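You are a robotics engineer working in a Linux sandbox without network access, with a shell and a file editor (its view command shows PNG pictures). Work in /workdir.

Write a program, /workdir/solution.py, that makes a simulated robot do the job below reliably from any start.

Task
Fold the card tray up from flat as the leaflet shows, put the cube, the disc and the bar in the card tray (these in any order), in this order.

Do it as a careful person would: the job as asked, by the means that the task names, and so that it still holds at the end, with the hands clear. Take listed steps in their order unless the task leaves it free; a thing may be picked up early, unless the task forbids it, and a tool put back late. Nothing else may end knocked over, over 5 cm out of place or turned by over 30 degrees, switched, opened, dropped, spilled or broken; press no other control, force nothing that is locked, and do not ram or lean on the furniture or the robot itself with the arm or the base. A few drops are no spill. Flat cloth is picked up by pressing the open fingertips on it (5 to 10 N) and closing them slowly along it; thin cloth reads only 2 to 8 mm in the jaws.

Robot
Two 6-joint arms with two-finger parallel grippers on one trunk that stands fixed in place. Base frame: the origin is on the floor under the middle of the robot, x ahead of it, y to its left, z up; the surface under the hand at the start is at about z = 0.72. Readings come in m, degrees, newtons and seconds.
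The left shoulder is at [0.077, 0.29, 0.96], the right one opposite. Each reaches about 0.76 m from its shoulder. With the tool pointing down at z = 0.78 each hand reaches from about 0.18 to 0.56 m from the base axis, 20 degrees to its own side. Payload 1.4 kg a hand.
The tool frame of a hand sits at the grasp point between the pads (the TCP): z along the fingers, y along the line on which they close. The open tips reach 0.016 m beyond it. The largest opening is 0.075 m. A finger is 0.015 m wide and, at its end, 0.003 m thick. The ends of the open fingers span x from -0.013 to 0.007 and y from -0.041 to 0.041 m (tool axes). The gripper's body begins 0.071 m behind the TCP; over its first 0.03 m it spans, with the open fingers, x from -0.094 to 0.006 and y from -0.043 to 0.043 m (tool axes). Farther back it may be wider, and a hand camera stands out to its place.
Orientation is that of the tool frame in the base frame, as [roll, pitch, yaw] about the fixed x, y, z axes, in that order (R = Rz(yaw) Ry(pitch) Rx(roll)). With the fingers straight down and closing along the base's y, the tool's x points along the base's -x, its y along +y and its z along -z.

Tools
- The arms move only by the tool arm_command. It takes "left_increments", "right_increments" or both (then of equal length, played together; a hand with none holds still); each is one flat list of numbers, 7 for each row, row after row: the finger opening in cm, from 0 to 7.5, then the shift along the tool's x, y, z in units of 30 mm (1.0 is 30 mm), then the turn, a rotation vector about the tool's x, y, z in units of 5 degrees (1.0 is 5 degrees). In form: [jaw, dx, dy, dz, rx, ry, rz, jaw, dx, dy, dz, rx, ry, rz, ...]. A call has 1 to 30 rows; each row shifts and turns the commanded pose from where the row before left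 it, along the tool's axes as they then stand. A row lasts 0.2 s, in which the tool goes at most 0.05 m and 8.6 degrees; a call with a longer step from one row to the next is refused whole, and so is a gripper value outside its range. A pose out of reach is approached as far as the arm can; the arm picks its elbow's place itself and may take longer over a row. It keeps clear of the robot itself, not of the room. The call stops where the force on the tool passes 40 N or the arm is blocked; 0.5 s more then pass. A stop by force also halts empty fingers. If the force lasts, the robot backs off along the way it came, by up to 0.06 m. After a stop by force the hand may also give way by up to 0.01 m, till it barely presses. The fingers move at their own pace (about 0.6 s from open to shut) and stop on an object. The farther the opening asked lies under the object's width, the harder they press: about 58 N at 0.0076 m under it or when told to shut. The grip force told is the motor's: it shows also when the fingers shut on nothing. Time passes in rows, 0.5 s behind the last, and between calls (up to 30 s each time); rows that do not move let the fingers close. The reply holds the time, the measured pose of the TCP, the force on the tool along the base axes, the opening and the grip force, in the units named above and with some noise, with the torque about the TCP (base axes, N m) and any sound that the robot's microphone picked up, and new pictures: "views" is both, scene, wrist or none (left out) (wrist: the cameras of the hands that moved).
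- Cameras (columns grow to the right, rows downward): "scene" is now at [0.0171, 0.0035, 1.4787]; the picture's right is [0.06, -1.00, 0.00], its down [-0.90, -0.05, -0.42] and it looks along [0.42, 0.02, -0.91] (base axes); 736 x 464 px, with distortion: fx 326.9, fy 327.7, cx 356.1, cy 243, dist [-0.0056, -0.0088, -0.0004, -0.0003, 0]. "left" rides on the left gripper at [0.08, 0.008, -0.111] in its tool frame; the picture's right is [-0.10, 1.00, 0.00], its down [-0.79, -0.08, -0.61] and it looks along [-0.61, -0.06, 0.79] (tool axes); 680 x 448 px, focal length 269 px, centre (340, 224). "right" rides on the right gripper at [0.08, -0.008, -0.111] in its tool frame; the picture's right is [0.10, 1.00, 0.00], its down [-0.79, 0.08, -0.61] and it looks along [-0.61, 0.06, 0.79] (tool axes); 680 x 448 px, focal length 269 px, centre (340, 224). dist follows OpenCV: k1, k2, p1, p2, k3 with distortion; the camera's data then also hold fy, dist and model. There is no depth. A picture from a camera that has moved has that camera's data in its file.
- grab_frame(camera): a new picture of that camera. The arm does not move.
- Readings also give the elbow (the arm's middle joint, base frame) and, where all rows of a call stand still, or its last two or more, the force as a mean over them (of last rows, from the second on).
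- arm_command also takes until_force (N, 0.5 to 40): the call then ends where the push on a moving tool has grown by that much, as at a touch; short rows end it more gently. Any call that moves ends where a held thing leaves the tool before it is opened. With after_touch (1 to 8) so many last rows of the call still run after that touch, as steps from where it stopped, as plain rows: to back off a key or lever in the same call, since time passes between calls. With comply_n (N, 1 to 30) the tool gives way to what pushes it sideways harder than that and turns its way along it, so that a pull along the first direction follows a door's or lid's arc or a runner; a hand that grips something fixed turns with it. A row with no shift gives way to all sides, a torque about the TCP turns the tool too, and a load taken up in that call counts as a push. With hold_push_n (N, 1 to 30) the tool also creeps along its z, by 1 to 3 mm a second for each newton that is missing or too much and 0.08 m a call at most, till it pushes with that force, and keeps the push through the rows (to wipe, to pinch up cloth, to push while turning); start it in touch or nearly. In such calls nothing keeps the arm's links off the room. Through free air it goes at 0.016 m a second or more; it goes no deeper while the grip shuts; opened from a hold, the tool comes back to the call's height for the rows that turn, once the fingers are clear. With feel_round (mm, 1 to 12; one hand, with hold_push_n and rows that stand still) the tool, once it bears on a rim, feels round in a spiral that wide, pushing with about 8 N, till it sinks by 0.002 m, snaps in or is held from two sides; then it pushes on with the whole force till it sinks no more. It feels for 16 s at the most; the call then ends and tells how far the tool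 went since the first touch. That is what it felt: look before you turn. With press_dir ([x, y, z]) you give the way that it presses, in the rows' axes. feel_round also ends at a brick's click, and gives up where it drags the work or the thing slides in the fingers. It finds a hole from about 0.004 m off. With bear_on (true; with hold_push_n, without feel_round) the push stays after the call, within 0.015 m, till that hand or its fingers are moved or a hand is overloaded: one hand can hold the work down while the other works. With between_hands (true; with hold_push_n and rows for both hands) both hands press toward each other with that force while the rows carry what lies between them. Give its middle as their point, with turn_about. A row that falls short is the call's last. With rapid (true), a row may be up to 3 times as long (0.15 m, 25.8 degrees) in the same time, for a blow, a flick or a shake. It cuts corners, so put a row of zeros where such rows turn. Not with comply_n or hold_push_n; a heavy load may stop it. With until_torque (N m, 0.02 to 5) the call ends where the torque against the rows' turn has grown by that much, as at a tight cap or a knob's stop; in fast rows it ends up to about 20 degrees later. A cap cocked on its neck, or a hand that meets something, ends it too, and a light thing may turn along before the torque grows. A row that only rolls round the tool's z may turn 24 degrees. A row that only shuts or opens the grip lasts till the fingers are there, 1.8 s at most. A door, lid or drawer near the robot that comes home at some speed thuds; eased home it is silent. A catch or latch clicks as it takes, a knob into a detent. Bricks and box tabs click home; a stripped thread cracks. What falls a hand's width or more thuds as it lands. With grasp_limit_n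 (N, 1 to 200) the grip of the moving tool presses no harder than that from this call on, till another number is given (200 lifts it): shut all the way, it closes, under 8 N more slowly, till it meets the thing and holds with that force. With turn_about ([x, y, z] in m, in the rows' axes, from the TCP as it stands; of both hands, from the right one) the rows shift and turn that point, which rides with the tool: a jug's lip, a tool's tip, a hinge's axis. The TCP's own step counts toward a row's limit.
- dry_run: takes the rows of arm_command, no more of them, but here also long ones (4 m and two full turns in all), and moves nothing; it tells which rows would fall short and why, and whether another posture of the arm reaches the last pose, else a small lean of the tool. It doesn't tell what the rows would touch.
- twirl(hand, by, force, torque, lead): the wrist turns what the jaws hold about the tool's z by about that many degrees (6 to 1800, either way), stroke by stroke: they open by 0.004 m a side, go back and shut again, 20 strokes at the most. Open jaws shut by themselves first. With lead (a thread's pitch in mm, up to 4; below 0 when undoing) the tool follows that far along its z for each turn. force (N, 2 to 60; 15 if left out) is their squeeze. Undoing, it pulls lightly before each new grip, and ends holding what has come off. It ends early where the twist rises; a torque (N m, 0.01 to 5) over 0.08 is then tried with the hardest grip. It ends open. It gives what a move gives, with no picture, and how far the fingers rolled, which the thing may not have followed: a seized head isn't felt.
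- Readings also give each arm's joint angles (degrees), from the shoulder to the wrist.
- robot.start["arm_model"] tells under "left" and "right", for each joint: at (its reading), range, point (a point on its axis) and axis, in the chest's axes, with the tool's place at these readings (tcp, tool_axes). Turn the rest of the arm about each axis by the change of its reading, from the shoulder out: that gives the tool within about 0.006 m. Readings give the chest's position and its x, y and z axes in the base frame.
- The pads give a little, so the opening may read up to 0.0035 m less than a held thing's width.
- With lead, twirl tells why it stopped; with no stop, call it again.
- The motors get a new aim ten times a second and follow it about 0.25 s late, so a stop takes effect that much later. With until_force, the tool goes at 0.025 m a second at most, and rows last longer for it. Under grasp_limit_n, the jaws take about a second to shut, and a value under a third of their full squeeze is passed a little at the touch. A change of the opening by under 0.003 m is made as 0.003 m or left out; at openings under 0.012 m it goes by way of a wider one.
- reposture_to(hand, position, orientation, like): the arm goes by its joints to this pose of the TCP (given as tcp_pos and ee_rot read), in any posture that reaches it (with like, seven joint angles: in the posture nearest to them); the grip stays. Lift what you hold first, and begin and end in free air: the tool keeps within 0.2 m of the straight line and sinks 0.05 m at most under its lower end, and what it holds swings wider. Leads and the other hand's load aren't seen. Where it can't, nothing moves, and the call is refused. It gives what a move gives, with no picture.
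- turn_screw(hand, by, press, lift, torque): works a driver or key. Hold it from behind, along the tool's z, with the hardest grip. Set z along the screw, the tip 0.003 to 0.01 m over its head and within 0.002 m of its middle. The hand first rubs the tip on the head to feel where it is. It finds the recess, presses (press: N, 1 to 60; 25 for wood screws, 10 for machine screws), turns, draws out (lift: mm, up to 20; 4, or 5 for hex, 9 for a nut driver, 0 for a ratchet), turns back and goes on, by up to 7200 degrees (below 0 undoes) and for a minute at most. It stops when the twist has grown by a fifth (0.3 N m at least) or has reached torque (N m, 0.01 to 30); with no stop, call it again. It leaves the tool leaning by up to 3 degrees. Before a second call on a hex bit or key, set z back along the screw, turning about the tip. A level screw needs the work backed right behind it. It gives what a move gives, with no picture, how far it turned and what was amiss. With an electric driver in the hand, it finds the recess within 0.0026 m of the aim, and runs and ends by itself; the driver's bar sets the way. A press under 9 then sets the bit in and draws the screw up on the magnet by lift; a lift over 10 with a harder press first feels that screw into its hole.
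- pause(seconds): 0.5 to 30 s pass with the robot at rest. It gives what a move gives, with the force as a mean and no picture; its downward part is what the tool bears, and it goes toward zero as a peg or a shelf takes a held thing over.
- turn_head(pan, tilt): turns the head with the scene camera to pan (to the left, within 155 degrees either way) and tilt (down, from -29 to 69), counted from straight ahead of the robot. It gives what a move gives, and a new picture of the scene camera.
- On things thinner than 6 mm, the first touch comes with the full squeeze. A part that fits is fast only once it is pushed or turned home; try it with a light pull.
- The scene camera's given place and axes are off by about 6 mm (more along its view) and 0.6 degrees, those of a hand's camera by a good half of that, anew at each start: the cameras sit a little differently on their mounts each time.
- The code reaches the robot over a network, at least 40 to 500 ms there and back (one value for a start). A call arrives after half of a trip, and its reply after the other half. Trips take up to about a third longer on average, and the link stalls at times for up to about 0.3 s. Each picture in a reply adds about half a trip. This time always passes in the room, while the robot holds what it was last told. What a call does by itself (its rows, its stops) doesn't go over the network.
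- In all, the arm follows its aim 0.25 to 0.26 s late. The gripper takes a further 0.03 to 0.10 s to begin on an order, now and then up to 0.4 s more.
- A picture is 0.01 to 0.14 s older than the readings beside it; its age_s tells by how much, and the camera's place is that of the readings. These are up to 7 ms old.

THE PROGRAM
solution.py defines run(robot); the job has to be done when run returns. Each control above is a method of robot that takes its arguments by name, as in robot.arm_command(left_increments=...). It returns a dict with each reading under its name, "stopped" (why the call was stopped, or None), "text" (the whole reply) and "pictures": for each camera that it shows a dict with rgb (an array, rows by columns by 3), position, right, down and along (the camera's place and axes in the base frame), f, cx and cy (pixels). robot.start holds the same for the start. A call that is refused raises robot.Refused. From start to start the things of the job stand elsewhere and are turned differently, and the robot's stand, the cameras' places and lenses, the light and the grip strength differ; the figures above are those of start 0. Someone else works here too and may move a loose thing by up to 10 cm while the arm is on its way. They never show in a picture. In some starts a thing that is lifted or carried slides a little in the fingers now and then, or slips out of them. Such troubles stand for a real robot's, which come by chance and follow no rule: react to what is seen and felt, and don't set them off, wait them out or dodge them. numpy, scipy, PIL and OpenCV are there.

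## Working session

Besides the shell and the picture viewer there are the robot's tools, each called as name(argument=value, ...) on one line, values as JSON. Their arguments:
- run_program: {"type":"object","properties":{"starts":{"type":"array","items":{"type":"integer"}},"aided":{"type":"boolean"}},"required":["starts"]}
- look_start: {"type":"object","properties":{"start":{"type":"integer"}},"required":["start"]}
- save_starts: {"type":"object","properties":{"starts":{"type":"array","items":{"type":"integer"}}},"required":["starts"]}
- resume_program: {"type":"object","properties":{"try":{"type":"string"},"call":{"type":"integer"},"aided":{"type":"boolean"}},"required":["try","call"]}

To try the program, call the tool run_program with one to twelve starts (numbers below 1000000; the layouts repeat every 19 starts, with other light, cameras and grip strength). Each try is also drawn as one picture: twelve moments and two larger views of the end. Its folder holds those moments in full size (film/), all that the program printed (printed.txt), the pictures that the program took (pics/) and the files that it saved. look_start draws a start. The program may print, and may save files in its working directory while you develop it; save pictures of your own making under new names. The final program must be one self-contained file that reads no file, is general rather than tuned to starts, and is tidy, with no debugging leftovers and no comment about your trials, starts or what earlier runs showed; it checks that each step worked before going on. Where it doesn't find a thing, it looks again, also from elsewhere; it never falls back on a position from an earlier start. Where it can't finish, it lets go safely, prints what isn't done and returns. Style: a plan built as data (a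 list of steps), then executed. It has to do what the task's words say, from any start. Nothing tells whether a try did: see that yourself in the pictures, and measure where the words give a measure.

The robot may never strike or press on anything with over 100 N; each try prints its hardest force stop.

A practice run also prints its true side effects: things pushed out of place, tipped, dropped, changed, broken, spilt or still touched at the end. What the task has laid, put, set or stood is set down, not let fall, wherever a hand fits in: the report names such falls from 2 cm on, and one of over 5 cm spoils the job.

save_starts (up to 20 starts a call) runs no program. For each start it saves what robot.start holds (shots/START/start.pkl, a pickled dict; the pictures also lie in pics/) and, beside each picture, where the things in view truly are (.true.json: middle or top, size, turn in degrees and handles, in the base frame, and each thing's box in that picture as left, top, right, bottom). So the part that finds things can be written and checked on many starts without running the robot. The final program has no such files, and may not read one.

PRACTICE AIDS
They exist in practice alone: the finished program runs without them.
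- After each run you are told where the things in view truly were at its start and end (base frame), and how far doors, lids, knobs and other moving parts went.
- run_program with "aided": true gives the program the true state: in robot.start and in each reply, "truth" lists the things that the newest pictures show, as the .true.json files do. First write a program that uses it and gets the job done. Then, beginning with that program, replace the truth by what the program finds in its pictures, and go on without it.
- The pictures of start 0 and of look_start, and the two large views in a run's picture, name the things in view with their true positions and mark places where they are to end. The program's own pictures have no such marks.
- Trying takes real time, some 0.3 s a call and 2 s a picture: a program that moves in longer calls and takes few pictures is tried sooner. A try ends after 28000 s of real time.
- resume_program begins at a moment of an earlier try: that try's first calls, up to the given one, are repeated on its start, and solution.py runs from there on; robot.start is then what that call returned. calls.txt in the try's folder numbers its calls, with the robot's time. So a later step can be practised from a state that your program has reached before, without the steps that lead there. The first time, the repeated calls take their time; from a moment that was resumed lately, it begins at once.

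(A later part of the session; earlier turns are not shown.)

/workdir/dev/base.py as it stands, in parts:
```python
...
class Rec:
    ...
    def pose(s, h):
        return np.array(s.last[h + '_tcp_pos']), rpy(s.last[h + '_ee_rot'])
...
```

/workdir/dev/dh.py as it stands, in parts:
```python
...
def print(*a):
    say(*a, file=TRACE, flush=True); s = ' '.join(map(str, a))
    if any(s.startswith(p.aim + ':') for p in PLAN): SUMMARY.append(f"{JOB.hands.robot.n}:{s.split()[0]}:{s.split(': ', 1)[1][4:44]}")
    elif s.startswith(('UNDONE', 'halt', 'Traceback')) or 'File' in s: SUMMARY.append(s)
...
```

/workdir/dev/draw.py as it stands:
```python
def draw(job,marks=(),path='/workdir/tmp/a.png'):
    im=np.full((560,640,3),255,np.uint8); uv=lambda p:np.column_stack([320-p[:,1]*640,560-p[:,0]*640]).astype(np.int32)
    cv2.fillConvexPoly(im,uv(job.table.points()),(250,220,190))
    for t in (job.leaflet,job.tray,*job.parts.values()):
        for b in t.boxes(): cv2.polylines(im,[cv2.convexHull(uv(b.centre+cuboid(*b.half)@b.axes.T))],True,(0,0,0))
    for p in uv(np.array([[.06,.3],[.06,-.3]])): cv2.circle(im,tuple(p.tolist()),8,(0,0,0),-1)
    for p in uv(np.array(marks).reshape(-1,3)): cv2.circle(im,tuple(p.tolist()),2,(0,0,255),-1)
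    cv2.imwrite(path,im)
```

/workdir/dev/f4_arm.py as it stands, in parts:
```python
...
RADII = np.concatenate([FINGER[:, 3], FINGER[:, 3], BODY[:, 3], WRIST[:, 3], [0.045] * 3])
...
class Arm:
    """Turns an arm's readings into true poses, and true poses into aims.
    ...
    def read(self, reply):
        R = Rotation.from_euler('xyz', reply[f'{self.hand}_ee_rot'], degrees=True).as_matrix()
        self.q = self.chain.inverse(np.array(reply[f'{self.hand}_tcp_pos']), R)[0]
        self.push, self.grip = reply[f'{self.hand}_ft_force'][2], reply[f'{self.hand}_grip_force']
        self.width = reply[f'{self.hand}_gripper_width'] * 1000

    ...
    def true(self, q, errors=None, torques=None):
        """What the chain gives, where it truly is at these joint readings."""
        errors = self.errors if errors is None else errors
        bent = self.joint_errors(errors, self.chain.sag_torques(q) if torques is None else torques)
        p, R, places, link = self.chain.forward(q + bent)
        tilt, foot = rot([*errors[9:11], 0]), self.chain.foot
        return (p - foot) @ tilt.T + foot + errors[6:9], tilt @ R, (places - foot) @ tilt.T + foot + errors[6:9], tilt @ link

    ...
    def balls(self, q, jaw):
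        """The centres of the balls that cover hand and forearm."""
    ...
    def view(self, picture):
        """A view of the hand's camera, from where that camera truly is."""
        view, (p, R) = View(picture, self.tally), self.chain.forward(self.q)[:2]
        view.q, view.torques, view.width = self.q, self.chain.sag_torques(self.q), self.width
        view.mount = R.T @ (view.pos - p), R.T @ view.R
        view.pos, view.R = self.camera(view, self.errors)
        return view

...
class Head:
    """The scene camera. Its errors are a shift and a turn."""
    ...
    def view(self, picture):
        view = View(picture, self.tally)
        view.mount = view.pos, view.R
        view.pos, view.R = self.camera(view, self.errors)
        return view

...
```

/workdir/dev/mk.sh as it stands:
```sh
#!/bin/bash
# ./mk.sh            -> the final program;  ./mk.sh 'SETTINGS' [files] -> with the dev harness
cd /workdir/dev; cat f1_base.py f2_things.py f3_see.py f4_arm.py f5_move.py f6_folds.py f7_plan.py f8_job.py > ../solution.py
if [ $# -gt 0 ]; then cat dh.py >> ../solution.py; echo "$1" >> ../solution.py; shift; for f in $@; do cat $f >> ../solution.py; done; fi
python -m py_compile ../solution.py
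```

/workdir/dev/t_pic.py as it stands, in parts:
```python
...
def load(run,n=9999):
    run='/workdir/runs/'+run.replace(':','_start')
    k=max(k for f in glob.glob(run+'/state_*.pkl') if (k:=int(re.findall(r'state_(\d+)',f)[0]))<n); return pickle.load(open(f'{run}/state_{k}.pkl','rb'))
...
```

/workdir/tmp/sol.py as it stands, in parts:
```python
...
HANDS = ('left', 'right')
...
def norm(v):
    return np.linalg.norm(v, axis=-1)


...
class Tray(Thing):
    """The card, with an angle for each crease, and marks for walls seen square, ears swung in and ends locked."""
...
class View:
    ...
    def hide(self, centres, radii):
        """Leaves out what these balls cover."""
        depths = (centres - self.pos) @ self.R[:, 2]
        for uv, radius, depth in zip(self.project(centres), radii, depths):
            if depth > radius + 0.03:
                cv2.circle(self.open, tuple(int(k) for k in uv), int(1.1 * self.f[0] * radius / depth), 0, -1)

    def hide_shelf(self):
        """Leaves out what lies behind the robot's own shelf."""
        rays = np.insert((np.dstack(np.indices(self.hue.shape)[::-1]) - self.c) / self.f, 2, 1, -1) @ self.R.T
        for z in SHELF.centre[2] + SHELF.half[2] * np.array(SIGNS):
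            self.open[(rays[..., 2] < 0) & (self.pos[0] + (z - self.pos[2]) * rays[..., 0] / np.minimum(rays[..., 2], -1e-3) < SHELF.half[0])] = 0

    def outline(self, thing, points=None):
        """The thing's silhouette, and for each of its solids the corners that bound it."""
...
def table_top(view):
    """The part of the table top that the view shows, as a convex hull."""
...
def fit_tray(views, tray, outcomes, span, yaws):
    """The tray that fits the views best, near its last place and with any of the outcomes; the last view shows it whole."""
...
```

```bash
cd /workdir/dev; (timeout 560 python t_plan.py 5 6 7 8 14 > /tmp/o1 2>&1 &  timeout 560 python t_plan.py 15 16 17 18 > /tmp/o2 2>&1; wait); cat /tmp/o1 /tmp/o2 | cut -c1-330; python - <<'E'
import pickle
d=pickle.load(open('/workdir/runs/084_start42/state_482.pkl','rb')); print(d['marks'],d['rest']['mishaps'],d['rest']['tries'])
d['marks']=d['marks']-{('locked',1)}; pickle.dump(d,open('/workdir/runs/084_start42/state_482b.pk','wb'))
E
./mk.sh 'RESUME="084_start42/state_482b.pk"; FIRST=5'
```

```text
5 [   0.341   -0.108 -114.   ] r:w+13 r:w+26 r:w+72 r:w-13 r:w-26 [r 0.31,-0.10,-84] [l 0.41,-0.00,-74] l:w-72 l:w+87 l:w-87 r:e++90 r:e+-90 l:e-+90 [r 0.41,-0.02,-104] l:e--90 r:o+31 r:o+90 l:o-31 l:o-90 l:part1 l:part2 r:part3 | ok 33s rows 2879
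6 [   0.404   -0.052 -149.   ] r:w+13 r:w+26 r:w+72 r:w-13 r:w-26 [r 0.41,-0.02,151] l:w-72 l:w+87 l:w-87 r:e-+90 [l 0.39,-0.02,81] l:e++90 l:e+-90 r:e--90 l:o+31 l:o+90 r:o-31 r:o-90 l:part1 l:part2 l:part3 | ok 30s rows 2822
7 [   0.305   -0.135 -102.   ] r:w+13 r:w+26 r:w+72 [r 0.33,-0.10,58] r:w-13 r:w-26 r:w-72 r:w+87 r:w-87 l:e++90 l:e+-90 [r 0.35,-0.12,88] r:e-+90 r:e--90 l:o+31 l:o+90 r:o-31 r:o-90 l:part1 l:part2 l:part3 | ok 25s rows 2776
8 [   0.332   -0.21  -168.   ] r:w+13 r:w+26 r:w+72 r:w-13 r:w-26 r:w-72 r:w+87 r:w-87 [r 0.33,-0.22,-88] r:e++90 r:e+-90 [r 0.37,-0.20,102] r:e-+90 r:e--90 r:o+31 l:o+90 r:o-31 r:o-90 r:part0 r:part1 r:part2 r:part3 | ok 21s rows 2767
14 [   0.396   -0.134 -122.   ] r:w+13 r:w+26 r:w+72 r:w-13 r:w-26 r:w-72 r:w+87 r:w-87 r:e++90 l:e--90 [r 0.41,-0.18,-112] r:e+-90 [r 0.39,-0.20,78] r:e-+90 r:o+31 l:o+90 r:o-31 r:o-90 r:part1 l:part1 l:part2 r:part3 | ok 30s rows 2984
15 [   0.374   -0.175 -129.   ] r:w+13 r:w+26 r:w+72 r:w-13 r:w-26 r:w-72 r:w+87 r:w-87 r:e++90 l:e--90 [r 0.37,-0.18,-109] r:e+-90 [r 0.37,-0.20,101] r:e-+90 r:o+31 l:o+90 r:o-31 r:o-90 r:part1 l:part1 l:part2 r:part3 | ok 31s rows 2919
16 [   0.448   -0.158 -158.   ] [r 0.35,-0.16,-158] r:w+13 r:w+26 r:w+72 r:w-13 r:w-26 r:w-72 r:w+87 r:w-87 [r 0.37,-0.12,-88] r:e++90 r:e+-90 l:e-+90 [r 0.35,-0.06,82] r:e--90 l:o+31 l:o+90 r:o-31 r:o-90 l:part0 r:part1 l:part2 l:part3 | ok 31s rows 2993
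17 [   0.318   -0.131 -165.   ] r:w+13 r:w+26 r:w+72 r:w-13 r:w-26 [r 0.39,-0.20,-115] r:w-72 r:w+87 r:w-87 r:e++90 r:e+-90 l:e--90 [r 0.35,-0.22,95] r:e-+90 r:o+31 l:o+90 r:o-31 r:o-90 l:part0 r:part1 r:part2 r:part3 | ok 26s rows 2870
18 [   0.455   -0.091 -166.   ] r:w+13 r:w+26 r:w+72 r:w-13 r:w-26 r:w-72 r:w+87 r:w-87 [r 0.39,-0.10,-96] r:e++90 r:e+-90 l:e-+90 [r 0.41,-0.06,-106] l:e--90 r:o+31 r:o+90 l:o-31 l:o-90 l:part0 l:part1 l:part1 l:part2 l:part2 l:part3 | ok 35s rows 2990
frozenset({('square', 1), ('ear', -1, 1), ('ear', 1, -1), ('ear', 1, 1), ('locked', 1), ('square', -1), ('ear', -1, -1)}) Counter({('locked', 1): 1, ('square', 1): 0, ('square', -1): 0, ('ear', 1, -1): 0, ('ear', 1, 1): 0, ('ear', -1, 1): 0, ('ear', -1, -1): 0, None: 0}) Counter({('square', 1): 5, ('square', -1): 5, ('ear', 1, -1): 1, ('ear', 1, 1): 1, ('ear', -1, 1): 1, ('ear', -1, -1): 1, None: 1, ('locked', 1): 1})
```

resume_program(try="084_start42", call=482, aided=true)

```text
start 42: the program ran to its end; ended at 1605 s after 121 calls; force stops 1, the hardest at 43 N; side effects: none; picture: runs/085_start42/film.png
truly, at the start (base frame, m): card tray middle [0.345, -0.142, 0.721], turned -100.0 degrees; cube middle [0.575, 0.168, 0.736], turned -15.0 degrees; card tray inside top [0.349, -0.143, 0.723], turned -100.0 degrees; disc middle [0.558, 0.042, 0.73], turned 167.0 degrees; bar middle [0.501, 0.132, 0.729], turned 168.0 degrees; card tray back wall middle [0.432, -0.157, 0.721], turned to 0.0 degrees (shut 90.0, open 0.0); card tray right outer wall middle [0.323, -0.265, 0.721], turned to 0.0 degrees (shut 90.0, open 0.0); card tray front wall middle [0.258, -0.126, 0.721], turned to 0.0 degrees (shut 90.0, open 0.0); card tray right back ear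 middle [0.409, -0.277, 0.721], turned to 0.0 degrees (shut 90.0, open 0.0); card tray right wall top middle [0.318, -0.294, 0.721], turned to 0.0 degrees (shut 90.0, open 0.0); card tray right front ear middle [0.238, -0.247, 0.721], turned to 0.0 degrees (shut 90.0, open 0.0); card tray right inner wall middle [0.313, -0.323, 0.721], turned to 0.0 degrees (shut 90.0, open 0.0); card tray left front ear middle [0.281, -0.006, 0.721], turned to 0.0 degrees (shut 90.0, open 0.0); card tray left outer wall middle [0.367, -0.019, 0.721], turned to 0.0 degrees (shut 90.0, open 0.0); card tray left back ear middle [0.452, -0.037, 0.721], turned to 0.0 degrees (shut 90.0, open 0.0); card tray left inner wall middle [0.377, 0.039, 0.721], turned to 0.0 degrees (shut 90.0, open 0.0)
truly, at the end (base frame, m): card tray middle [0.323, -0.18, 0.721], turned -88.0 degrees; cube middle [0.323, -0.229, 0.739], turned -28.0 degrees; card tray inside top [0.327, -0.18, 0.723], turned -88.0 degrees; disc middle [0.321, -0.129, 0.733], turned 145.0 degrees; bar middle [0.317, -0.182, 0.732], turned -101.0 degrees; card tray right wall top middle [0.326, -0.276, 0.774], turned to 93.1 degrees (shut 90.0, open 0.0); card tray right outer wall middle [0.326, -0.279, 0.748], turned to 89.5 degrees (shut 90.0, open 0.0); card tray right inner wall middle [0.326, -0.272, 0.748], turned to 86.1 degrees (shut 90.0, open 0.0); card tray front wall middle [0.262, -0.182, 0.748], turned to 90.1 degrees (shut 90.0, open 0.0); black air hose middle [0.076, -0.491, 0.724]; black hose plug middle [0.174, -0.589, 0.727], turned 45.0 degrees; red air hose middle [0.043, -0.524, 0.724]; card tray back wall middle [0.385, -0.179, 0.748], turned to 89.4 degrees (shut 90.0, open 0.0); red hose plug middle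 [0.148, -0.629, 0.727], turned 45.0 degrees; card tray left wall top middle [0.321, -0.085, 0.774], turned to 92.5 degrees (shut 90.0, open 0.0); yellow air hose middle [0.01, -0.557, 0.724]
truly, parts that move: card tray back wall turns from 90 (shut) to 0 (open) degrees: 0 at the start, 0 to 144.7 on the way, 89.4 at the end; card tray right outer wall turns from 90 (shut) to 0 (open) degrees: 0 at the start, -0.1 to 90.5 on the way, 89.5 at the end; card tray front wall turns from 90 (shut) to 0 (open) degrees: 0 at the start, 0 to 143.6 on the way, 90.1 at the end; card tray right back ear turns from 90 (shut) to 0 (open) degrees: 0 at the start, -18.8 to 151.8 on the way, 89.5 at the end; card tray right wall top turns from 90 (shut) to 0 (open) degrees: 0 at the start, 0 to 94.6 on the way, 93.1 at the end; card tray right front ear turns from 90 (shut) to 0 (open) degrees: 0 at the start, -15.4 to 152 on the way, 89.5 at the end; card tray right inner wall turns from 90 (shut) to 0 (open) degrees: 0 at the start, 0 to 110.2 on the way, 86.1 at the end; card tray left front ear turns from 90 (shut) to 0 (open) degrees: 0 at the start, -15.4 to 153.2 on the way, 89.5 at the end
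593:put:left arm was held up: stopped in row 23  | UNDONE [] clicks {('locked', 1): 2, ('locked', -1): 2} calls 603 t 1605
```

```bash
cd /workdir/dev; cat t_find.py; cat mkworlds2.py; ls /workdir/shots | tr '\n' ' '; df -h /workdir | tail -1; du -sh /workdir/runs
```

```text
"""dev: whole-table search for the parts in the first scene picture; also the best score where the part is masked out"""
import sys,pickle,numpy as np
exec(''.join(open(f'/workdir/dev/{f}.py').read() for f in 'f1_base f2_things f3_see f4_arm f5_move f6_folds f7_plan f8_job'.split()))
ims=[]
for run,pic,T,off in pickle.load(open('/workdir/tmp/scenes.pkl','rb')):
    v=Head().view(pic); v.hide_shelf(); [v.hide(b,RADII+.003) for b in pic['balls']]; job=Job.__new__(Job); job.parts={}; job.placed=set(); job.table=table_top(v); m=job.table.points().mean(0)[:2]; t=T['card tray']
    job.leaflet=locate(v,v.paper(),Leaflet((*m,-135)),0.35,np.arange(-60,61,5))[0]; job.tray=Tray((*t['centre'][:2]+off,t['yaw']))
    scores=[]; _l=locate
    def locate(*a): r=_l(*a); scores.append(r[1]); return r
    job.find_parts(v); s=run[8:11]+':'+run.split('start')[1]; true={k:k((*T[k.name]['centre'][:2]+off,T[k.name]['yaw']+90*(k is Bar))) for k in PARTS if k.name in T}
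    for k,sc in zip(PARTS,scores):
        s+=f'  {k.name} {sc:.2f} '+(','.join(f'{e:.0f}' for e in [*(job.parts[k].frame.origin-true[k].frame.origin)[:2]*1000,wrap(job.parts[k].frame.yaw-true[k].frame.yaw,k.period)]) if k in job.parts and k in true else '-')
    scores.clear(); o=v.open; im=pic['rgb'][...,::-1].copy(); im[o==0]//=3
    for k in true:
        v.open=o*v.without([replace(b,half=b.half+.005) for b in true[k].boxes()]); job.parts={}; job.find_parts(v,[k])
        for p in job.parts.values(): cv2.drawContours(im,cv2.findContours(v.outline(p)[0],0,1)[0],-1,{Bar:(0,255,0),Disc:(0,255,255),Cube:(0,0,255)}[k],1)
    cv2.drawContours(im,cv2.findContours(v.outline(job.table)[0],0,1)[0],-1,(255,255,255),1); ims.append(cv2.convertScaleAbs(im[130:370,180:600],alpha=1.5))
    print(s,' false',np.round(scores,2)); locate=_l
cv2.imwrite('/workdir/tmp/a.png',np.vstack([np.hstack(ims[i:i+3]) for i in (len(ims)-3,)]))
import sys,pickle,json,time,glob,numpy as np,os
src=''.join(open(f'/workdir/dev/{f}.py').read() for f in 'f1_base f2_things f3_see f4_arm'.split()); exec(src)
np.set_printoptions(precision=3,suppress=True,linewidth=200)
W=pickle.load(open('worlds.pkl','rb'))
for n in range(10,19):
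    o=pickle.load(open(f'/workdir/shots/{n}/start.pkl','rb'))
    scene=Head().view(o['pictures']['scene'])
    for h in HANDS:
        a=Arm(o,h); scene.hide(a.balls(a.q,a.width),RADII+0.003)
    table=table_top(scene); middle=table.points().mean(0)[:2]
    leaflet=locate(scene, scene.paper(), Leaflet((*middle, -135)), 0.35, np.arange(-60, 61, 5))[0]
    T={}
    for f in glob.glob(f'/workdir/shots/{n}/pics/*.true.json'):
        j=json.load(open(f)); T.update({t['name']:t for t in (j if isinstance(j,list) else j['things'])})
    w=dict(table=table.points()[:,:2],leaflet=leaflet.frame.pose)
    try:
        for name,key,dy in (('card tray','tray',0),('cube','cube',0),('disc','disc',0),('bar','bar',90)):
            w[key]=np.array([*T[name]['centre'][:2],T[name]['yaw']+dy])
    except KeyError as e: print(n,'missing',e); continue
    W[n]=w; print(n,w['leaflet'],w['tray'],w['bar'],w['cube'],w['disc'])
pickle.dump(W,open('worlds.pkl','wb'))
0 1 10 11 12 13 14 15 16 17 18 2 3 4 5 6 7 8 9 /dev/vda        252G   12G   70G  15% /
11G	/workdir/runs
```

save_starts(starts=[1000,1001,1002,1003,1004,1005,1006,1007,1008,1009,1010,1011,1012,1013,1014,1015,1016,1017,1018,1019])

```text
shots/1000: start.pkl, pics/000_scene.true.json, pics/000_right.true.json, pics/000_left.true.json
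shots/1001: start.pkl, pics/000_scene.true.json, pics/000_right.true.json, pics/000_left.true.json
shots/1002: start.pkl, pics/000_scene.true.json, pics/000_right.true.json, pics/000_left.true.json
shots/1003: start.pkl, pics/000_scene.true.json, pics/000_right.true.json, pics/000_left.true.json
shots/1004: start.pkl, pics/000_scene.true.json, pics/000_right.true.json, pics/000_left.true.json
shots/1005: start.pkl, pics/000_scene.true.json, pics/000_right.true.json, pics/000_left.true.json
shots/1006: start.pkl, pics/000_scene.true.json, pics/000_right.true.json, pics/000_left.true.json
shots/1007: start.pkl, pics/000_scene.true.json, pics/000_right.true.json, pics/000_left.true.json
shots/1008: start.pkl, pics/000_scene.true.json, pics/000_right.true.json, pics/000_left.true.json
shots/1009: start.pkl, pics/000_scene.true.json, pics/000_right.true.json, pics/000_left.true.json
shots/1010: start.pkl, pics/000_scene.true.json, pics/000_right.true.json, pics/000_left.true.json
shots/1011: start.pkl, pics/000_scene.true.json, pics/000_right.true.json, pics/000_left.true.json
shots/1012: start.pkl, pics/000_scene.true.json, pics/000_right.true.json, pics/000_left.true.json
shots/1013: start.pkl, pics/000_scene.true.json, pics/000_right.true.json, pics/000_left.true.json
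shots/1014: start.pkl, pics/000_scene.true.json, pics/000_right.true.json, pics/000_left.true.json
shots/1015: start.pkl, pics/000_scene.true.json, pics/000_right.true.json, pics/000_left.true.json
shots/1016: start.pkl, pics/000_scene.true.json, pics/000_right.true.json, pics/000_left.true.json
shots/1017: start.pkl, pics/000_scene.true.json, pics/000_right.true.json, pics/000_left.true.json
shots/1018: start.pkl, pics/000_scene.true.json, pics/000_right.true.json, pics/000_left.true.json
shots/1019: start.pkl, pics/000_scene.true.json, pics/000_right.true.json, pics/000_left.true.json
```

save_starts(starts=[2000,2001,2002,2003,2004,2005,2006,2007,2008,2009,2010,2011,2012,2013,2014,2015,2016,2017,2018,2019])

```text
shots/2000: start.pkl, pics/000_scene.true.json, pics/000_right.true.json, pics/000_left.true.json
shots/2001: start.pkl, pics/000_scene.true.json, pics/000_right.true.json, pics/000_left.true.json
shots/2002: start.pkl, pics/000_scene.true.json, pics/000_right.true.json, pics/000_left.true.json
shots/2003: start.pkl, pics/000_scene.true.json, pics/000_right.true.json, pics/000_left.true.json
shots/2004: start.pkl, pics/000_scene.true.json, pics/000_right.true.json, pics/000_left.true.json
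shots/2005: start.pkl, pics/000_scene.true.json, pics/000_right.true.json, pics/000_left.true.json
shots/2006: start.pkl, pics/000_scene.true.json, pics/000_right.true.json, pics/000_left.true.json
shots/2007: start.pkl, pics/000_scene.true.json, pics/000_right.true.json, pics/000_left.true.json
shots/2008: start.pkl, pics/000_scene.true.json, pics/000_right.true.json, pics/000_left.true.json
shots/2009: start.pkl, pics/000_scene.true.json, pics/000_right.true.json, pics/000_left.true.json
shots/2010: start.pkl, pics/000_scene.true.json, pics/000_right.true.json, pics/000_left.true.json
shots/2011: start.pkl, pics/000_scene.true.json, pics/000_right.true.json, pics/000_left.true.json
shots/2012: start.pkl, pics/000_scene.true.json, pics/000_right.true.json, pics/000_left.true.json
shots/2013: start.pkl, pics/000_scene.true.json, pics/000_right.true.json, pics/000_left.true.json
shots/2014: start.pkl, pics/000_scene.true.json, pics/000_right.true.json, pics/000_left.true.json
shots/2015: start.pkl, pics/000_scene.true.json, pics/000_right.true.json, pics/000_left.true.json
shots/2016: start.pkl, pics/000_scene.true.json, pics/000_right.true.json, pics/000_left.true.json
shots/2017: start.pkl, pics/000_scene.true.json, pics/000_right.true.json, pics/000_left.true.json
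shots/2018: start.pkl, pics/000_scene.true.json, pics/000_right.true.json, pics/000_left.true.json
shots/2019: start.pkl, pics/000_scene.true.json, pics/000_right.true.json, pics/000_left.true.json
```

save_starts(starts=[3000,3001,3002,3003,3004,3005,3006,3007,3008,3009,3010,3011,3012,3013,3014,3015,3016,3017,3018,3019])

```text
shots/3000: start.pkl, pics/000_scene.true.json, pics/000_right.true.json, pics/000_left.true.json
shots/3001: start.pkl, pics/000_scene.true.json, pics/000_right.true.json, pics/000_left.true.json
shots/3002: start.pkl, pics/000_scene.true.json, pics/000_right.true.json, pics/000_left.true.json
shots/3003: start.pkl, pics/000_scene.true.json, pics/000_right.true.json, pics/000_left.true.json
shots/3004: start.pkl, pics/000_scene.true.json, pics/000_right.true.json, pics/000_left.true.json
shots/3005: start.pkl, pics/000_scene.true.json, pics/000_right.true.json, pics/000_left.true.json
shots/3006: start.pkl, pics/000_scene.true.json, pics/000_right.true.json, pics/000_left.true.json
shots/3007: start.pkl, pics/000_scene.true.json, pics/000_right.true.json, pics/000_left.true.json
shots/3008: start.pkl, pics/000_scene.true.json, pics/000_right.true.json, pics/000_left.true.json
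shots/3009: start.pkl, pics/000_scene.true.json, pics/000_right.true.json, pics/000_left.true.json
shots/3010: start.pkl, pics/000_scene.true.json, pics/000_right.true.json, pics/000_left.true.json
shots/3011: start.pkl, pics/000_scene.true.json, pics/000_right.true.json, pics/000_left.true.json
shots/3012: start.pkl, pics/000_scene.true.json, pics/000_right.true.json, pics/000_left.true.json
shots/3013: start.pkl, pics/000_scene.true.json, pics/000_right.true.json, pics/000_left.true.json
shots/3014: start.pkl, pics/000_scene.true.json, pics/000_right.true.json, pics/000_left.true.json
shots/3015: start.pkl, pics/000_scene.true.json, pics/000_right.true.json, pics/000_left.true.json
shots/3016: start.pkl, pics/000_scene.true.json, pics/000_right.true.json, pics/000_left.true.json
shots/3017: start.pkl, pics/000_scene.true.json, pics/000_right.true.json, pics/000_left.true.json
shots/3018: start.pkl, pics/000_scene.true.json, pics/000_right.true.json, pics/000_left.true.json
shots/3019: start.pkl, pics/000_scene.true.json, pics/000_right.true.json, pics/000_left.true.json
```

```bash
cd /workdir/dev; cat > t_light.py <<'E'
"""dev: light and colour at saved starts, and the survey on their first scene picture"""
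exec(open('/workdir/dev/t_pic.py').read())
rows=[]
for n in map(int,sys.argv[1:]):
    o=pickle.load(open(f'/workdir/shots/{n}/start.pkl','rb')); T={}
    for f in glob.glob(f'/workdir/shots/{n}/pics/*.true.json'):
        j=json.load(open(f)); T.update({t['name']:t for t in (j if isinstance(j,list) else j['things'])})
    scene=Head().view(o['pictures']['scene']); scene.hide_shelf(); arms=[Arm(o,h) for h in HANDS]
    for a in arms: scene.hide(a.balls(a.q,a.width),RADII+0.003)
    table=table_top(scene); tray,q=fit_tray([scene], Tray((*table.middle, -135)), [{}], 0.35, np.arange(-88, 90, 4))
    t=T.get('card tray'); err=norm(tray.frame.pose[:2]-t['centre'][:2])*1000 if t else -1; s=f'{n} L{n%19} q{q:.2f} e{err:.0f}'
    for v in [scene]+[a.view(o['pictures'][a.hand]) for a in arms]:
        m=(cv2.erode(v.outline(tray)[0],np.ones((7,7)))*v.open)>0; b=(cv2.erode(v.outline(table)[0],np.ones((9,9)))*v.open*(v.hue<0))>0
        s+=' | '+(f'card {np.median(v.hue[m]):.2f}/{np.median(v.light[m]):.0f}' if m.sum()>200 else 'card ---')+(f' tab {np.median(v.hue[b]):.2f}/{np.median(v.light[b]):.0f}' if b.sum()>200 else '')
    print(s,flush=True)
E
(python t_light.py $(seq 1000 1019) $(seq 2000 2009) > /tmp/o1 2>&1 & python t_light.py $(seq 2010 2019) $(seq 3000 3019) > /tmp/o2 2>&1; wait); cat /tmp/o1 /tmp/o2 | sed 's/card //g; s/tab //g'
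```

```text
1000 L12 q0.98 e12 | 1.00/96 -1.00/70 | 1.02/107 -0.94/82 | 1.00/92 -0.99/75
1001 L13 q0.93 e15 | 1.01/114 -0.97/85 | 1.01/126 -0.98/91 | 1.02/114 -0.97/84
1002 L14 q1.00 e4 | 1.01/89 -0.98/60 | 0.99/121 -0.92/79 | 1.03/89 -0.96/60
1003 L15 q1.00 e4 | 1.03/96 -0.97/72 | 1.00/104 -0.97/75 | 1.03/102 -0.95/79
1004 L16 q0.97 e6 | 1.00/118 -0.95/79 | 0.98/141 -0.91/83 | 1.02/109 -0.94/71
1005 L17 q0.97 e11 | 1.00/97 -0.99/70 | 1.00/103 -1.00/80 | 1.05/93 -0.96/70
1006 L18 q1.00 e13 | 1.02/128 -0.92/90 | 0.98/138 -0.94/95 | 0.99/138 -0.94/96
1007 L0 q0.97 e14 | 0.99/128 -0.97/92 | 0.99/122 -0.97/90 | 1.01/99 -1.00/69
1008 L1 q1.00 e6 | 1.01/104 -0.96/75 | 0.99/110 -0.95/83 | 1.04/99 -0.95/75
1009 L2 q0.99 e16 | 1.02/99 -0.97/66 | 1.01/119 -0.91/76 | 1.01/110 -0.94/73
1010 L3 q1.00 e3 | 0.99/108 -0.99/80 | 0.99/155 -0.93/112 | 1.02/116 -0.94/84
1011 L4 q0.89 e6 | 1.04/100 -0.95/73 | 1.02/154 -0.92/110 | 0.99/104 -0.97/76
1012 L5 q1.00 e7 | 1.02/109 -0.95/76 | 1.04/100 -0.92/66 | 1.04/93 -0.96/64
1013 L6 q0.99 e11 | 1.04/116 -0.93/84 | 0.99/167 -0.93/114 | 1.03/121 -0.92/83
1014 L7 q1.00 e12 | 1.03/99 -0.95/82 | 1.02/114 -0.96/93 | 1.03/104 -0.94/91
1015 L8 q0.96 e11 | 1.00/107 -0.98/83 | 1.02/110 -0.96/86 | 1.03/115 -0.96/96
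1016 L9 q1.00 e4 | 1.01/107 -0.97/73 | 1.01/108 -0.93/71 | 1.03/104 -0.91/71
1017 L10 q0.97 e8 | 1.04/109 -0.96/79 | 1.00/116 -0.96/81 | 1.02/115 -0.94/85
1018 L11 q0.99 e16 | 1.02/89 -0.97/68 | 1.02/90 -0.98/72 | 1.02/81 -0.97/72
1019 L12 q0.98 e4 | 1.03/104 -0.96/81 | 1.03/113 -0.92/87 | 1.03/88 -0.94/70
2000 L5 q1.00 e10 | 1.03/122 -0.94/90 | 1.03/137 -0.90/102 | 1.01/99 -0.99/70
2001 L6 q0.98 e14 | 1.00/106 -0.98/80 | 1.03/96 -0.93/69 | 1.05/81 -0.96/63
2002 L7 q0.99 e2 | 1.03/93 -0.99/68 | 1.04/112 -0.95/77 | 1.05/85 -0.99/62
2003 L8 q0.97 e7 | 1.03/105 -0.97/76 | 1.00/123 -0.97/85 | 1.01/122 -0.95/89
2004 L9 q0.97 e9 | 1.00/105 -0.97/71 | 1.00/119 -0.92/79 | 1.01/98 -0.96/66
2005 L10 q0.95 e12 | 1.02/133 -0.96/99 | 1.03/162 -0.90/116 | 1.03/119 -0.97/87
2006 L11 q0.98 e1 | 1.02/83 -0.99/65 | 1.01/82 -1.01/68 | 1.02/87 -1.01/70
2007 L12 q0.94 e5 | 1.01/120 -0.97/92 | 0.99/140 -0.92/103 | 1.04/115 -0.94/93
2008 L13 q1.00 e7 | 1.02/97 -1.00/70 | 1.02/120 -0.95/77 | 1.04/103 -0.96/75
2009 L14 q0.98 e17 | 1.04/103 -0.94/71 | 0.98/136 -0.89/88 | 1.00/104 -0.97/72
2010 L15 q1.00 e9 | 1.04/104 -0.96/76 | 1.03/109 -0.96/76 | 1.04/109 -0.95/82
2011 L16 q1.00 e3 | 1.01/100 -0.97/68 | 1.01/121 -0.93/79 | 1.02/100 -0.99/69
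2012 L17 q0.95 e5 | 1.02/77 -1.01/58 | 1.04/104 -0.96/83 | 1.03/110 -0.94/90
2013 L18 q0.90 e9 | 1.03/99 -0.95/73 | 1.00/113 -0.97/78 | 1.02/99 -0.97/74
2014 L0 q0.99 e6 | 1.04/84 -0.97/60 | 1.01/91 -0.97/68 | 1.03/101 -0.96/70
2015 L1 q0.95 e16 | 0.99/106 -0.95/79 | 1.00/111 -0.92/80 | 1.02/102 -0.96/75
2016 L2 q1.00 e6 | 1.01/117 -0.93/78 | 1.00/116 -0.92/74 | 1.01/101 -0.93/67
2017 L3 q0.99 e12 | 1.04/94 -0.95/68 | 1.01/126 -0.90/87 | 1.03/95 -0.94/69
2018 L4 q0.93 e7 | 1.01/101 -0.99/72 | 1.03/107 -0.98/73 | 1.01/89 -1.01/63
2019 L5 q1.00 e3 | 1.00/119 -0.96/80 | 1.01/92 -0.98/60 | 1.02/84 -1.00/55
3000 L17 q0.98 e3 | 1.01/98 -0.97/72 | 0.99/102 -0.98/75 | 1.03/101 -0.93/76
3001 L18 q0.87 e5 | 1.01/104 -0.97/73 | 0.99/135 -0.95/90 | 1.01/116 -0.94/82
3002 L0 q1.00 e6 | 0.99/100 -0.99/80 | 1.03/100 -0.93/88 | 1.00/116 -0.96/90
3003 L1 q1.00 e2 | 1.01/106 -0.96/74 | 1.01/106 -0.94/74 | 1.02/102 -0.96/76
3004 L2 q0.99 e4 | 1.01/93 -0.99/65 | 1.02/111 -0.92/77 | 1.05/86 -0.96/58
3005 L3 q0.97 e13 | 1.02/96 -1.00/69 | 1.01/109 -0.97/78 | 1.03/92 -0.96/68
3006 L4 q0.92 e3 | 1.04/112 -0.97/79 | 1.04/113 -0.96/76 | 1.05/99 -0.98/68
3007 L5 q1.00 e11 | 1.03/99 -0.97/67 | 1.01/117 -0.95/71 | 1.00/114 -1.00/78
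3008 L6 q1.00 e9 | 1.01/118 -0.95/84 | 1.01/141 -0.91/88 | 1.00/105 -0.95/72
3009 L7 q0.98 e9 | 0.99/100 -0.95/74 | 0.99/109 -0.95/80 | 1.03/89 -0.92/66
3010 L8 q0.92 e11 | 1.02/113 -0.95/93 | 1.01/124 -0.93/95 | 1.00/112 -0.97/89
3011 L9 q1.00 e2 | 1.02/90 -0.99/58 | 0.98/117 -0.94/74 | 0.98/124 -0.95/84
3012 L10 q0.76 e8 | 1.04/104 -0.98/77 | 0.99/170 -0.92/119 | 1.01/105 -0.97/78
3013 L11 q0.89 e8 | 1.01/127 -0.94/93 | 0.98/135 -0.94/89 | 1.01/111 -0.95/77
3014 L12 q0.94 e9 | 1.05/92 -0.97/67 | 1.01/80 -1.02/62 | 1.00/98 -0.99/69
3015 L13 q1.00 e9 | 1.04/97 -0.97/69 | 1.01/104 -0.97/69 | 1.04/94 -0.96/68
3016 L14 q0.98 e16 | 1.02/108 -0.96/71 | 1.01/106 -0.94/68 | 1.02/94 -0.99/63
3017 L15 q1.00 e6 | 1.00/104 -0.99/79 | 0.99/115 -0.96/81 | 1.02/108 -0.95/85
3018 L16 q1.00 e6 | 1.03/73 -0.99/54 | 0.97/110 -0.95/78 | 1.00/95 -0.98/68
3019 L17 q0.98 e1 | 1.04/107 -0.95/79 | 1.03/102 -0.97/70 | 1.00/103 -0.98/82
```

```bash
cd /workdir/dev; ./mk.sh; wc -l ../solution.py; awk 'length>130{print FILENAME":"FNR": "$0}' f[1-8]_*.py; python -m pyflakes ../solution.py 2>&1 | head; python - <<'E'
import ast,re
src=open('/workdir/solution.py').read(); t=ast.parse(src)
names=set()
for n in ast.walk(t):
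    if isinstance(n,(ast.FunctionDef,ast.ClassDef)): names.add(n.name)
    if isinstance(n,(ast.Import,ast.ImportFrom)): names|={a.asname or a.name for a in n.names}
for n in t.body:
    if isinstance(n,ast.Assign):
        names|={x.id for tg in n.targets for x in ast.walk(tg) if isinstance(x,ast.Name)}
print([k for k in names if len(re.findall(r'\b'+k+r'\b',src))<2])
E
```

```text
1723 ../solution.py
f2_things.py:91:         self.middle, self.span = (self.hull.min_bound + self.hull.max_bound) / 2, (self.hull.max_bound - self.hull.min_bound).max() / 2
f3_see.py:53:             self.open[(rays[..., 2] < 0) & (self.pos[0] + (z - self.pos[2]) * rays[..., 0] / np.minimum(rays[..., 2], -1e-3) < SHELF.half[0])] = 0
f3_see.py:145:     return tray.changed(x[:3] * (0.015, 0.015, 5), {c: tray.angles[c] + k * spread for k, (c, spread) in zip(x[3:], spreads.items())})
f3_see.py:156:     inner, outer = (view.from_above(i, x0 + steps, y0 + steps, height) for i in (image, view.grey() if isinstance(thing, Part) else image))
f3_see.py:229:     found = [climb(partial(covered, evidence), search(*evidence[-1], tray.changed(0, outcome), span, yaws)[0], sizes=(4, 2)) for outcome in outcomes]
f4_arm.py:142:         """How many mm the arm keeps from the robot, from boxes and from the other arm's balls; 0 if its hand touches the table."""
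f4_arm.py:170:         return view.project(np.array([TIP + (0, side * (view.width / 2000 + 0.0025), 0) for side in SIGNS]), *self.mount(view, errors))
f4_arm.py:192:     """Fits the errors of arms and head, and the blank's place, to edges (carrier, view, trace) and fingertips (arm, view, pixels).
f4_arm.py:211:         return np.concatenate([5 * m / (1 + m * m / 4) ** 0.25 / len(m) ** 0.5 for m in edge_misses(errors, moved)] + fingers + [x])
f5_move.py:74:                 self.robot.reposture_to(hand=arm.hand, position=reply[f'{arm.hand}_tcp_pos'], orientation=reply[f'{arm.hand}_ee_rot'],
f5_move.py:128:                 self.play(arm, self.line(arm, [*arm.aim, arm.jaw], p - UP * sink, R, replace(stop, rest=0)), stop.grip or FIRM, free=False)
f5_move.py:140:             if not (following is None or stop.press or stop.wait or stop.settle or stop.grip > before.grip or stop.grip > following.grip):
f5_move.py:187:                 down = self.line(arm, [*arm.aim, 0], here * (1, 1, 0) + UP * TABLE - R @ TIP, R, Stop(here, R, 0, pace=4, grip=FIRM))
f5_move.py:194:                 return self.follow(arm, WORLD, [replace(loose, place=loose.place + way * (130 - loose.place[2]), pace=12, rest=0)])
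f6_folds.py:73:     tipped = [replace(gripping.moved(hinge - ry(b) @ hinge + UP * b / 40, ry(b)), rest=b in (0, 68)) for b in (17, 34, 51, 68, 51, 34, 17, 0)]
f6_folds.py:86:     return [at(angle, 36, 100, wall), at(angle, 36, lean=wall, pace=12, rest=1, settle=True), at(max(angle, 8), grip=12, pace=5, rest=4),
f6_folds.py:101:         stops += [at(102 + 109 * cos(a), 111 * sin(a) - np.interp(a, (30, 90), (30, 20)), 20, 12, pace=9) for a in np.linspace(outer, 90, 5)]
f6_folds.py:151:     return [{crease: angle} for angle in np.linspace(wanted, tray.angles[crease], 2 + int(abs(wanted - tray.angles[crease]) / 25))]
f6_folds.py:203: STAGES = {'stand the long walls up': partial(wall_stage, least=57), 'crease the long walls square': partial(wall_stage, least=SQUARE),
f6_folds.py:228:     holds = [take_wall(*wall, *stance) for stance in stances((10, 22, 34), (0, 35, -35)) + stances((0, 15, 30, 42), (55, -55)) for wall in walls]
f6_folds.py:254:             for tilt, spin, along in ((44, 0, 22), (51, 0, 24), (55, 0, 26), (57, 25, 28), (57, -25, 28), (60, 25, 30), (60, -25, 30))
f6_folds.py:269:             at(holding, goal, lift / 5, pace=13, rest=0), at(holding, goal, pace=4, rest=1), at(around, goal, rest=3, settle=False),
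f7_plan.py:89:     for move in chain(*[carries(arms, thing, ways, stations[useful], onward[useful], boxes, (25, *lifts)) for ways in (grips, fetching)]):
f8_job.py:61:             finds = [locate(view, view.part(guess) * free, guess, self.table.span, np.arange(0, guess.period, 15)) for guess in guesses]
f8_job.py:173:         return (seen.changed(UP * (part.frame.yaw - seen.frame.yaw)) if isinstance(part, Disc) else seen) if score > 0.55 else None
f8_job.py:262:         return first(find_move(self.arms, self.tray, grips, *prospect, places[free], boxes, (40, 75)) for prospect in prospects[::-1])
f8_job.py:280:         return find_move(self.arms, part, part_grips(part), goals[fits], costs[fits], stations[free], boxes, (68,), far_grips(part))
f8_job.py:307:         deeper = [stop.moved(-UP * min(2 * self.tries[kind.name], 6), np.eye(3)) for stop in grip]       # after each grip that missed
f8_job.py:349:         Step('see that all three lie in the tray', lambda job: job.placed == set(PARTS), lambda job: job.put(first(set(PARTS) - job.placed)), 6)]
python3.13: No module named pyflakes
['run']
```

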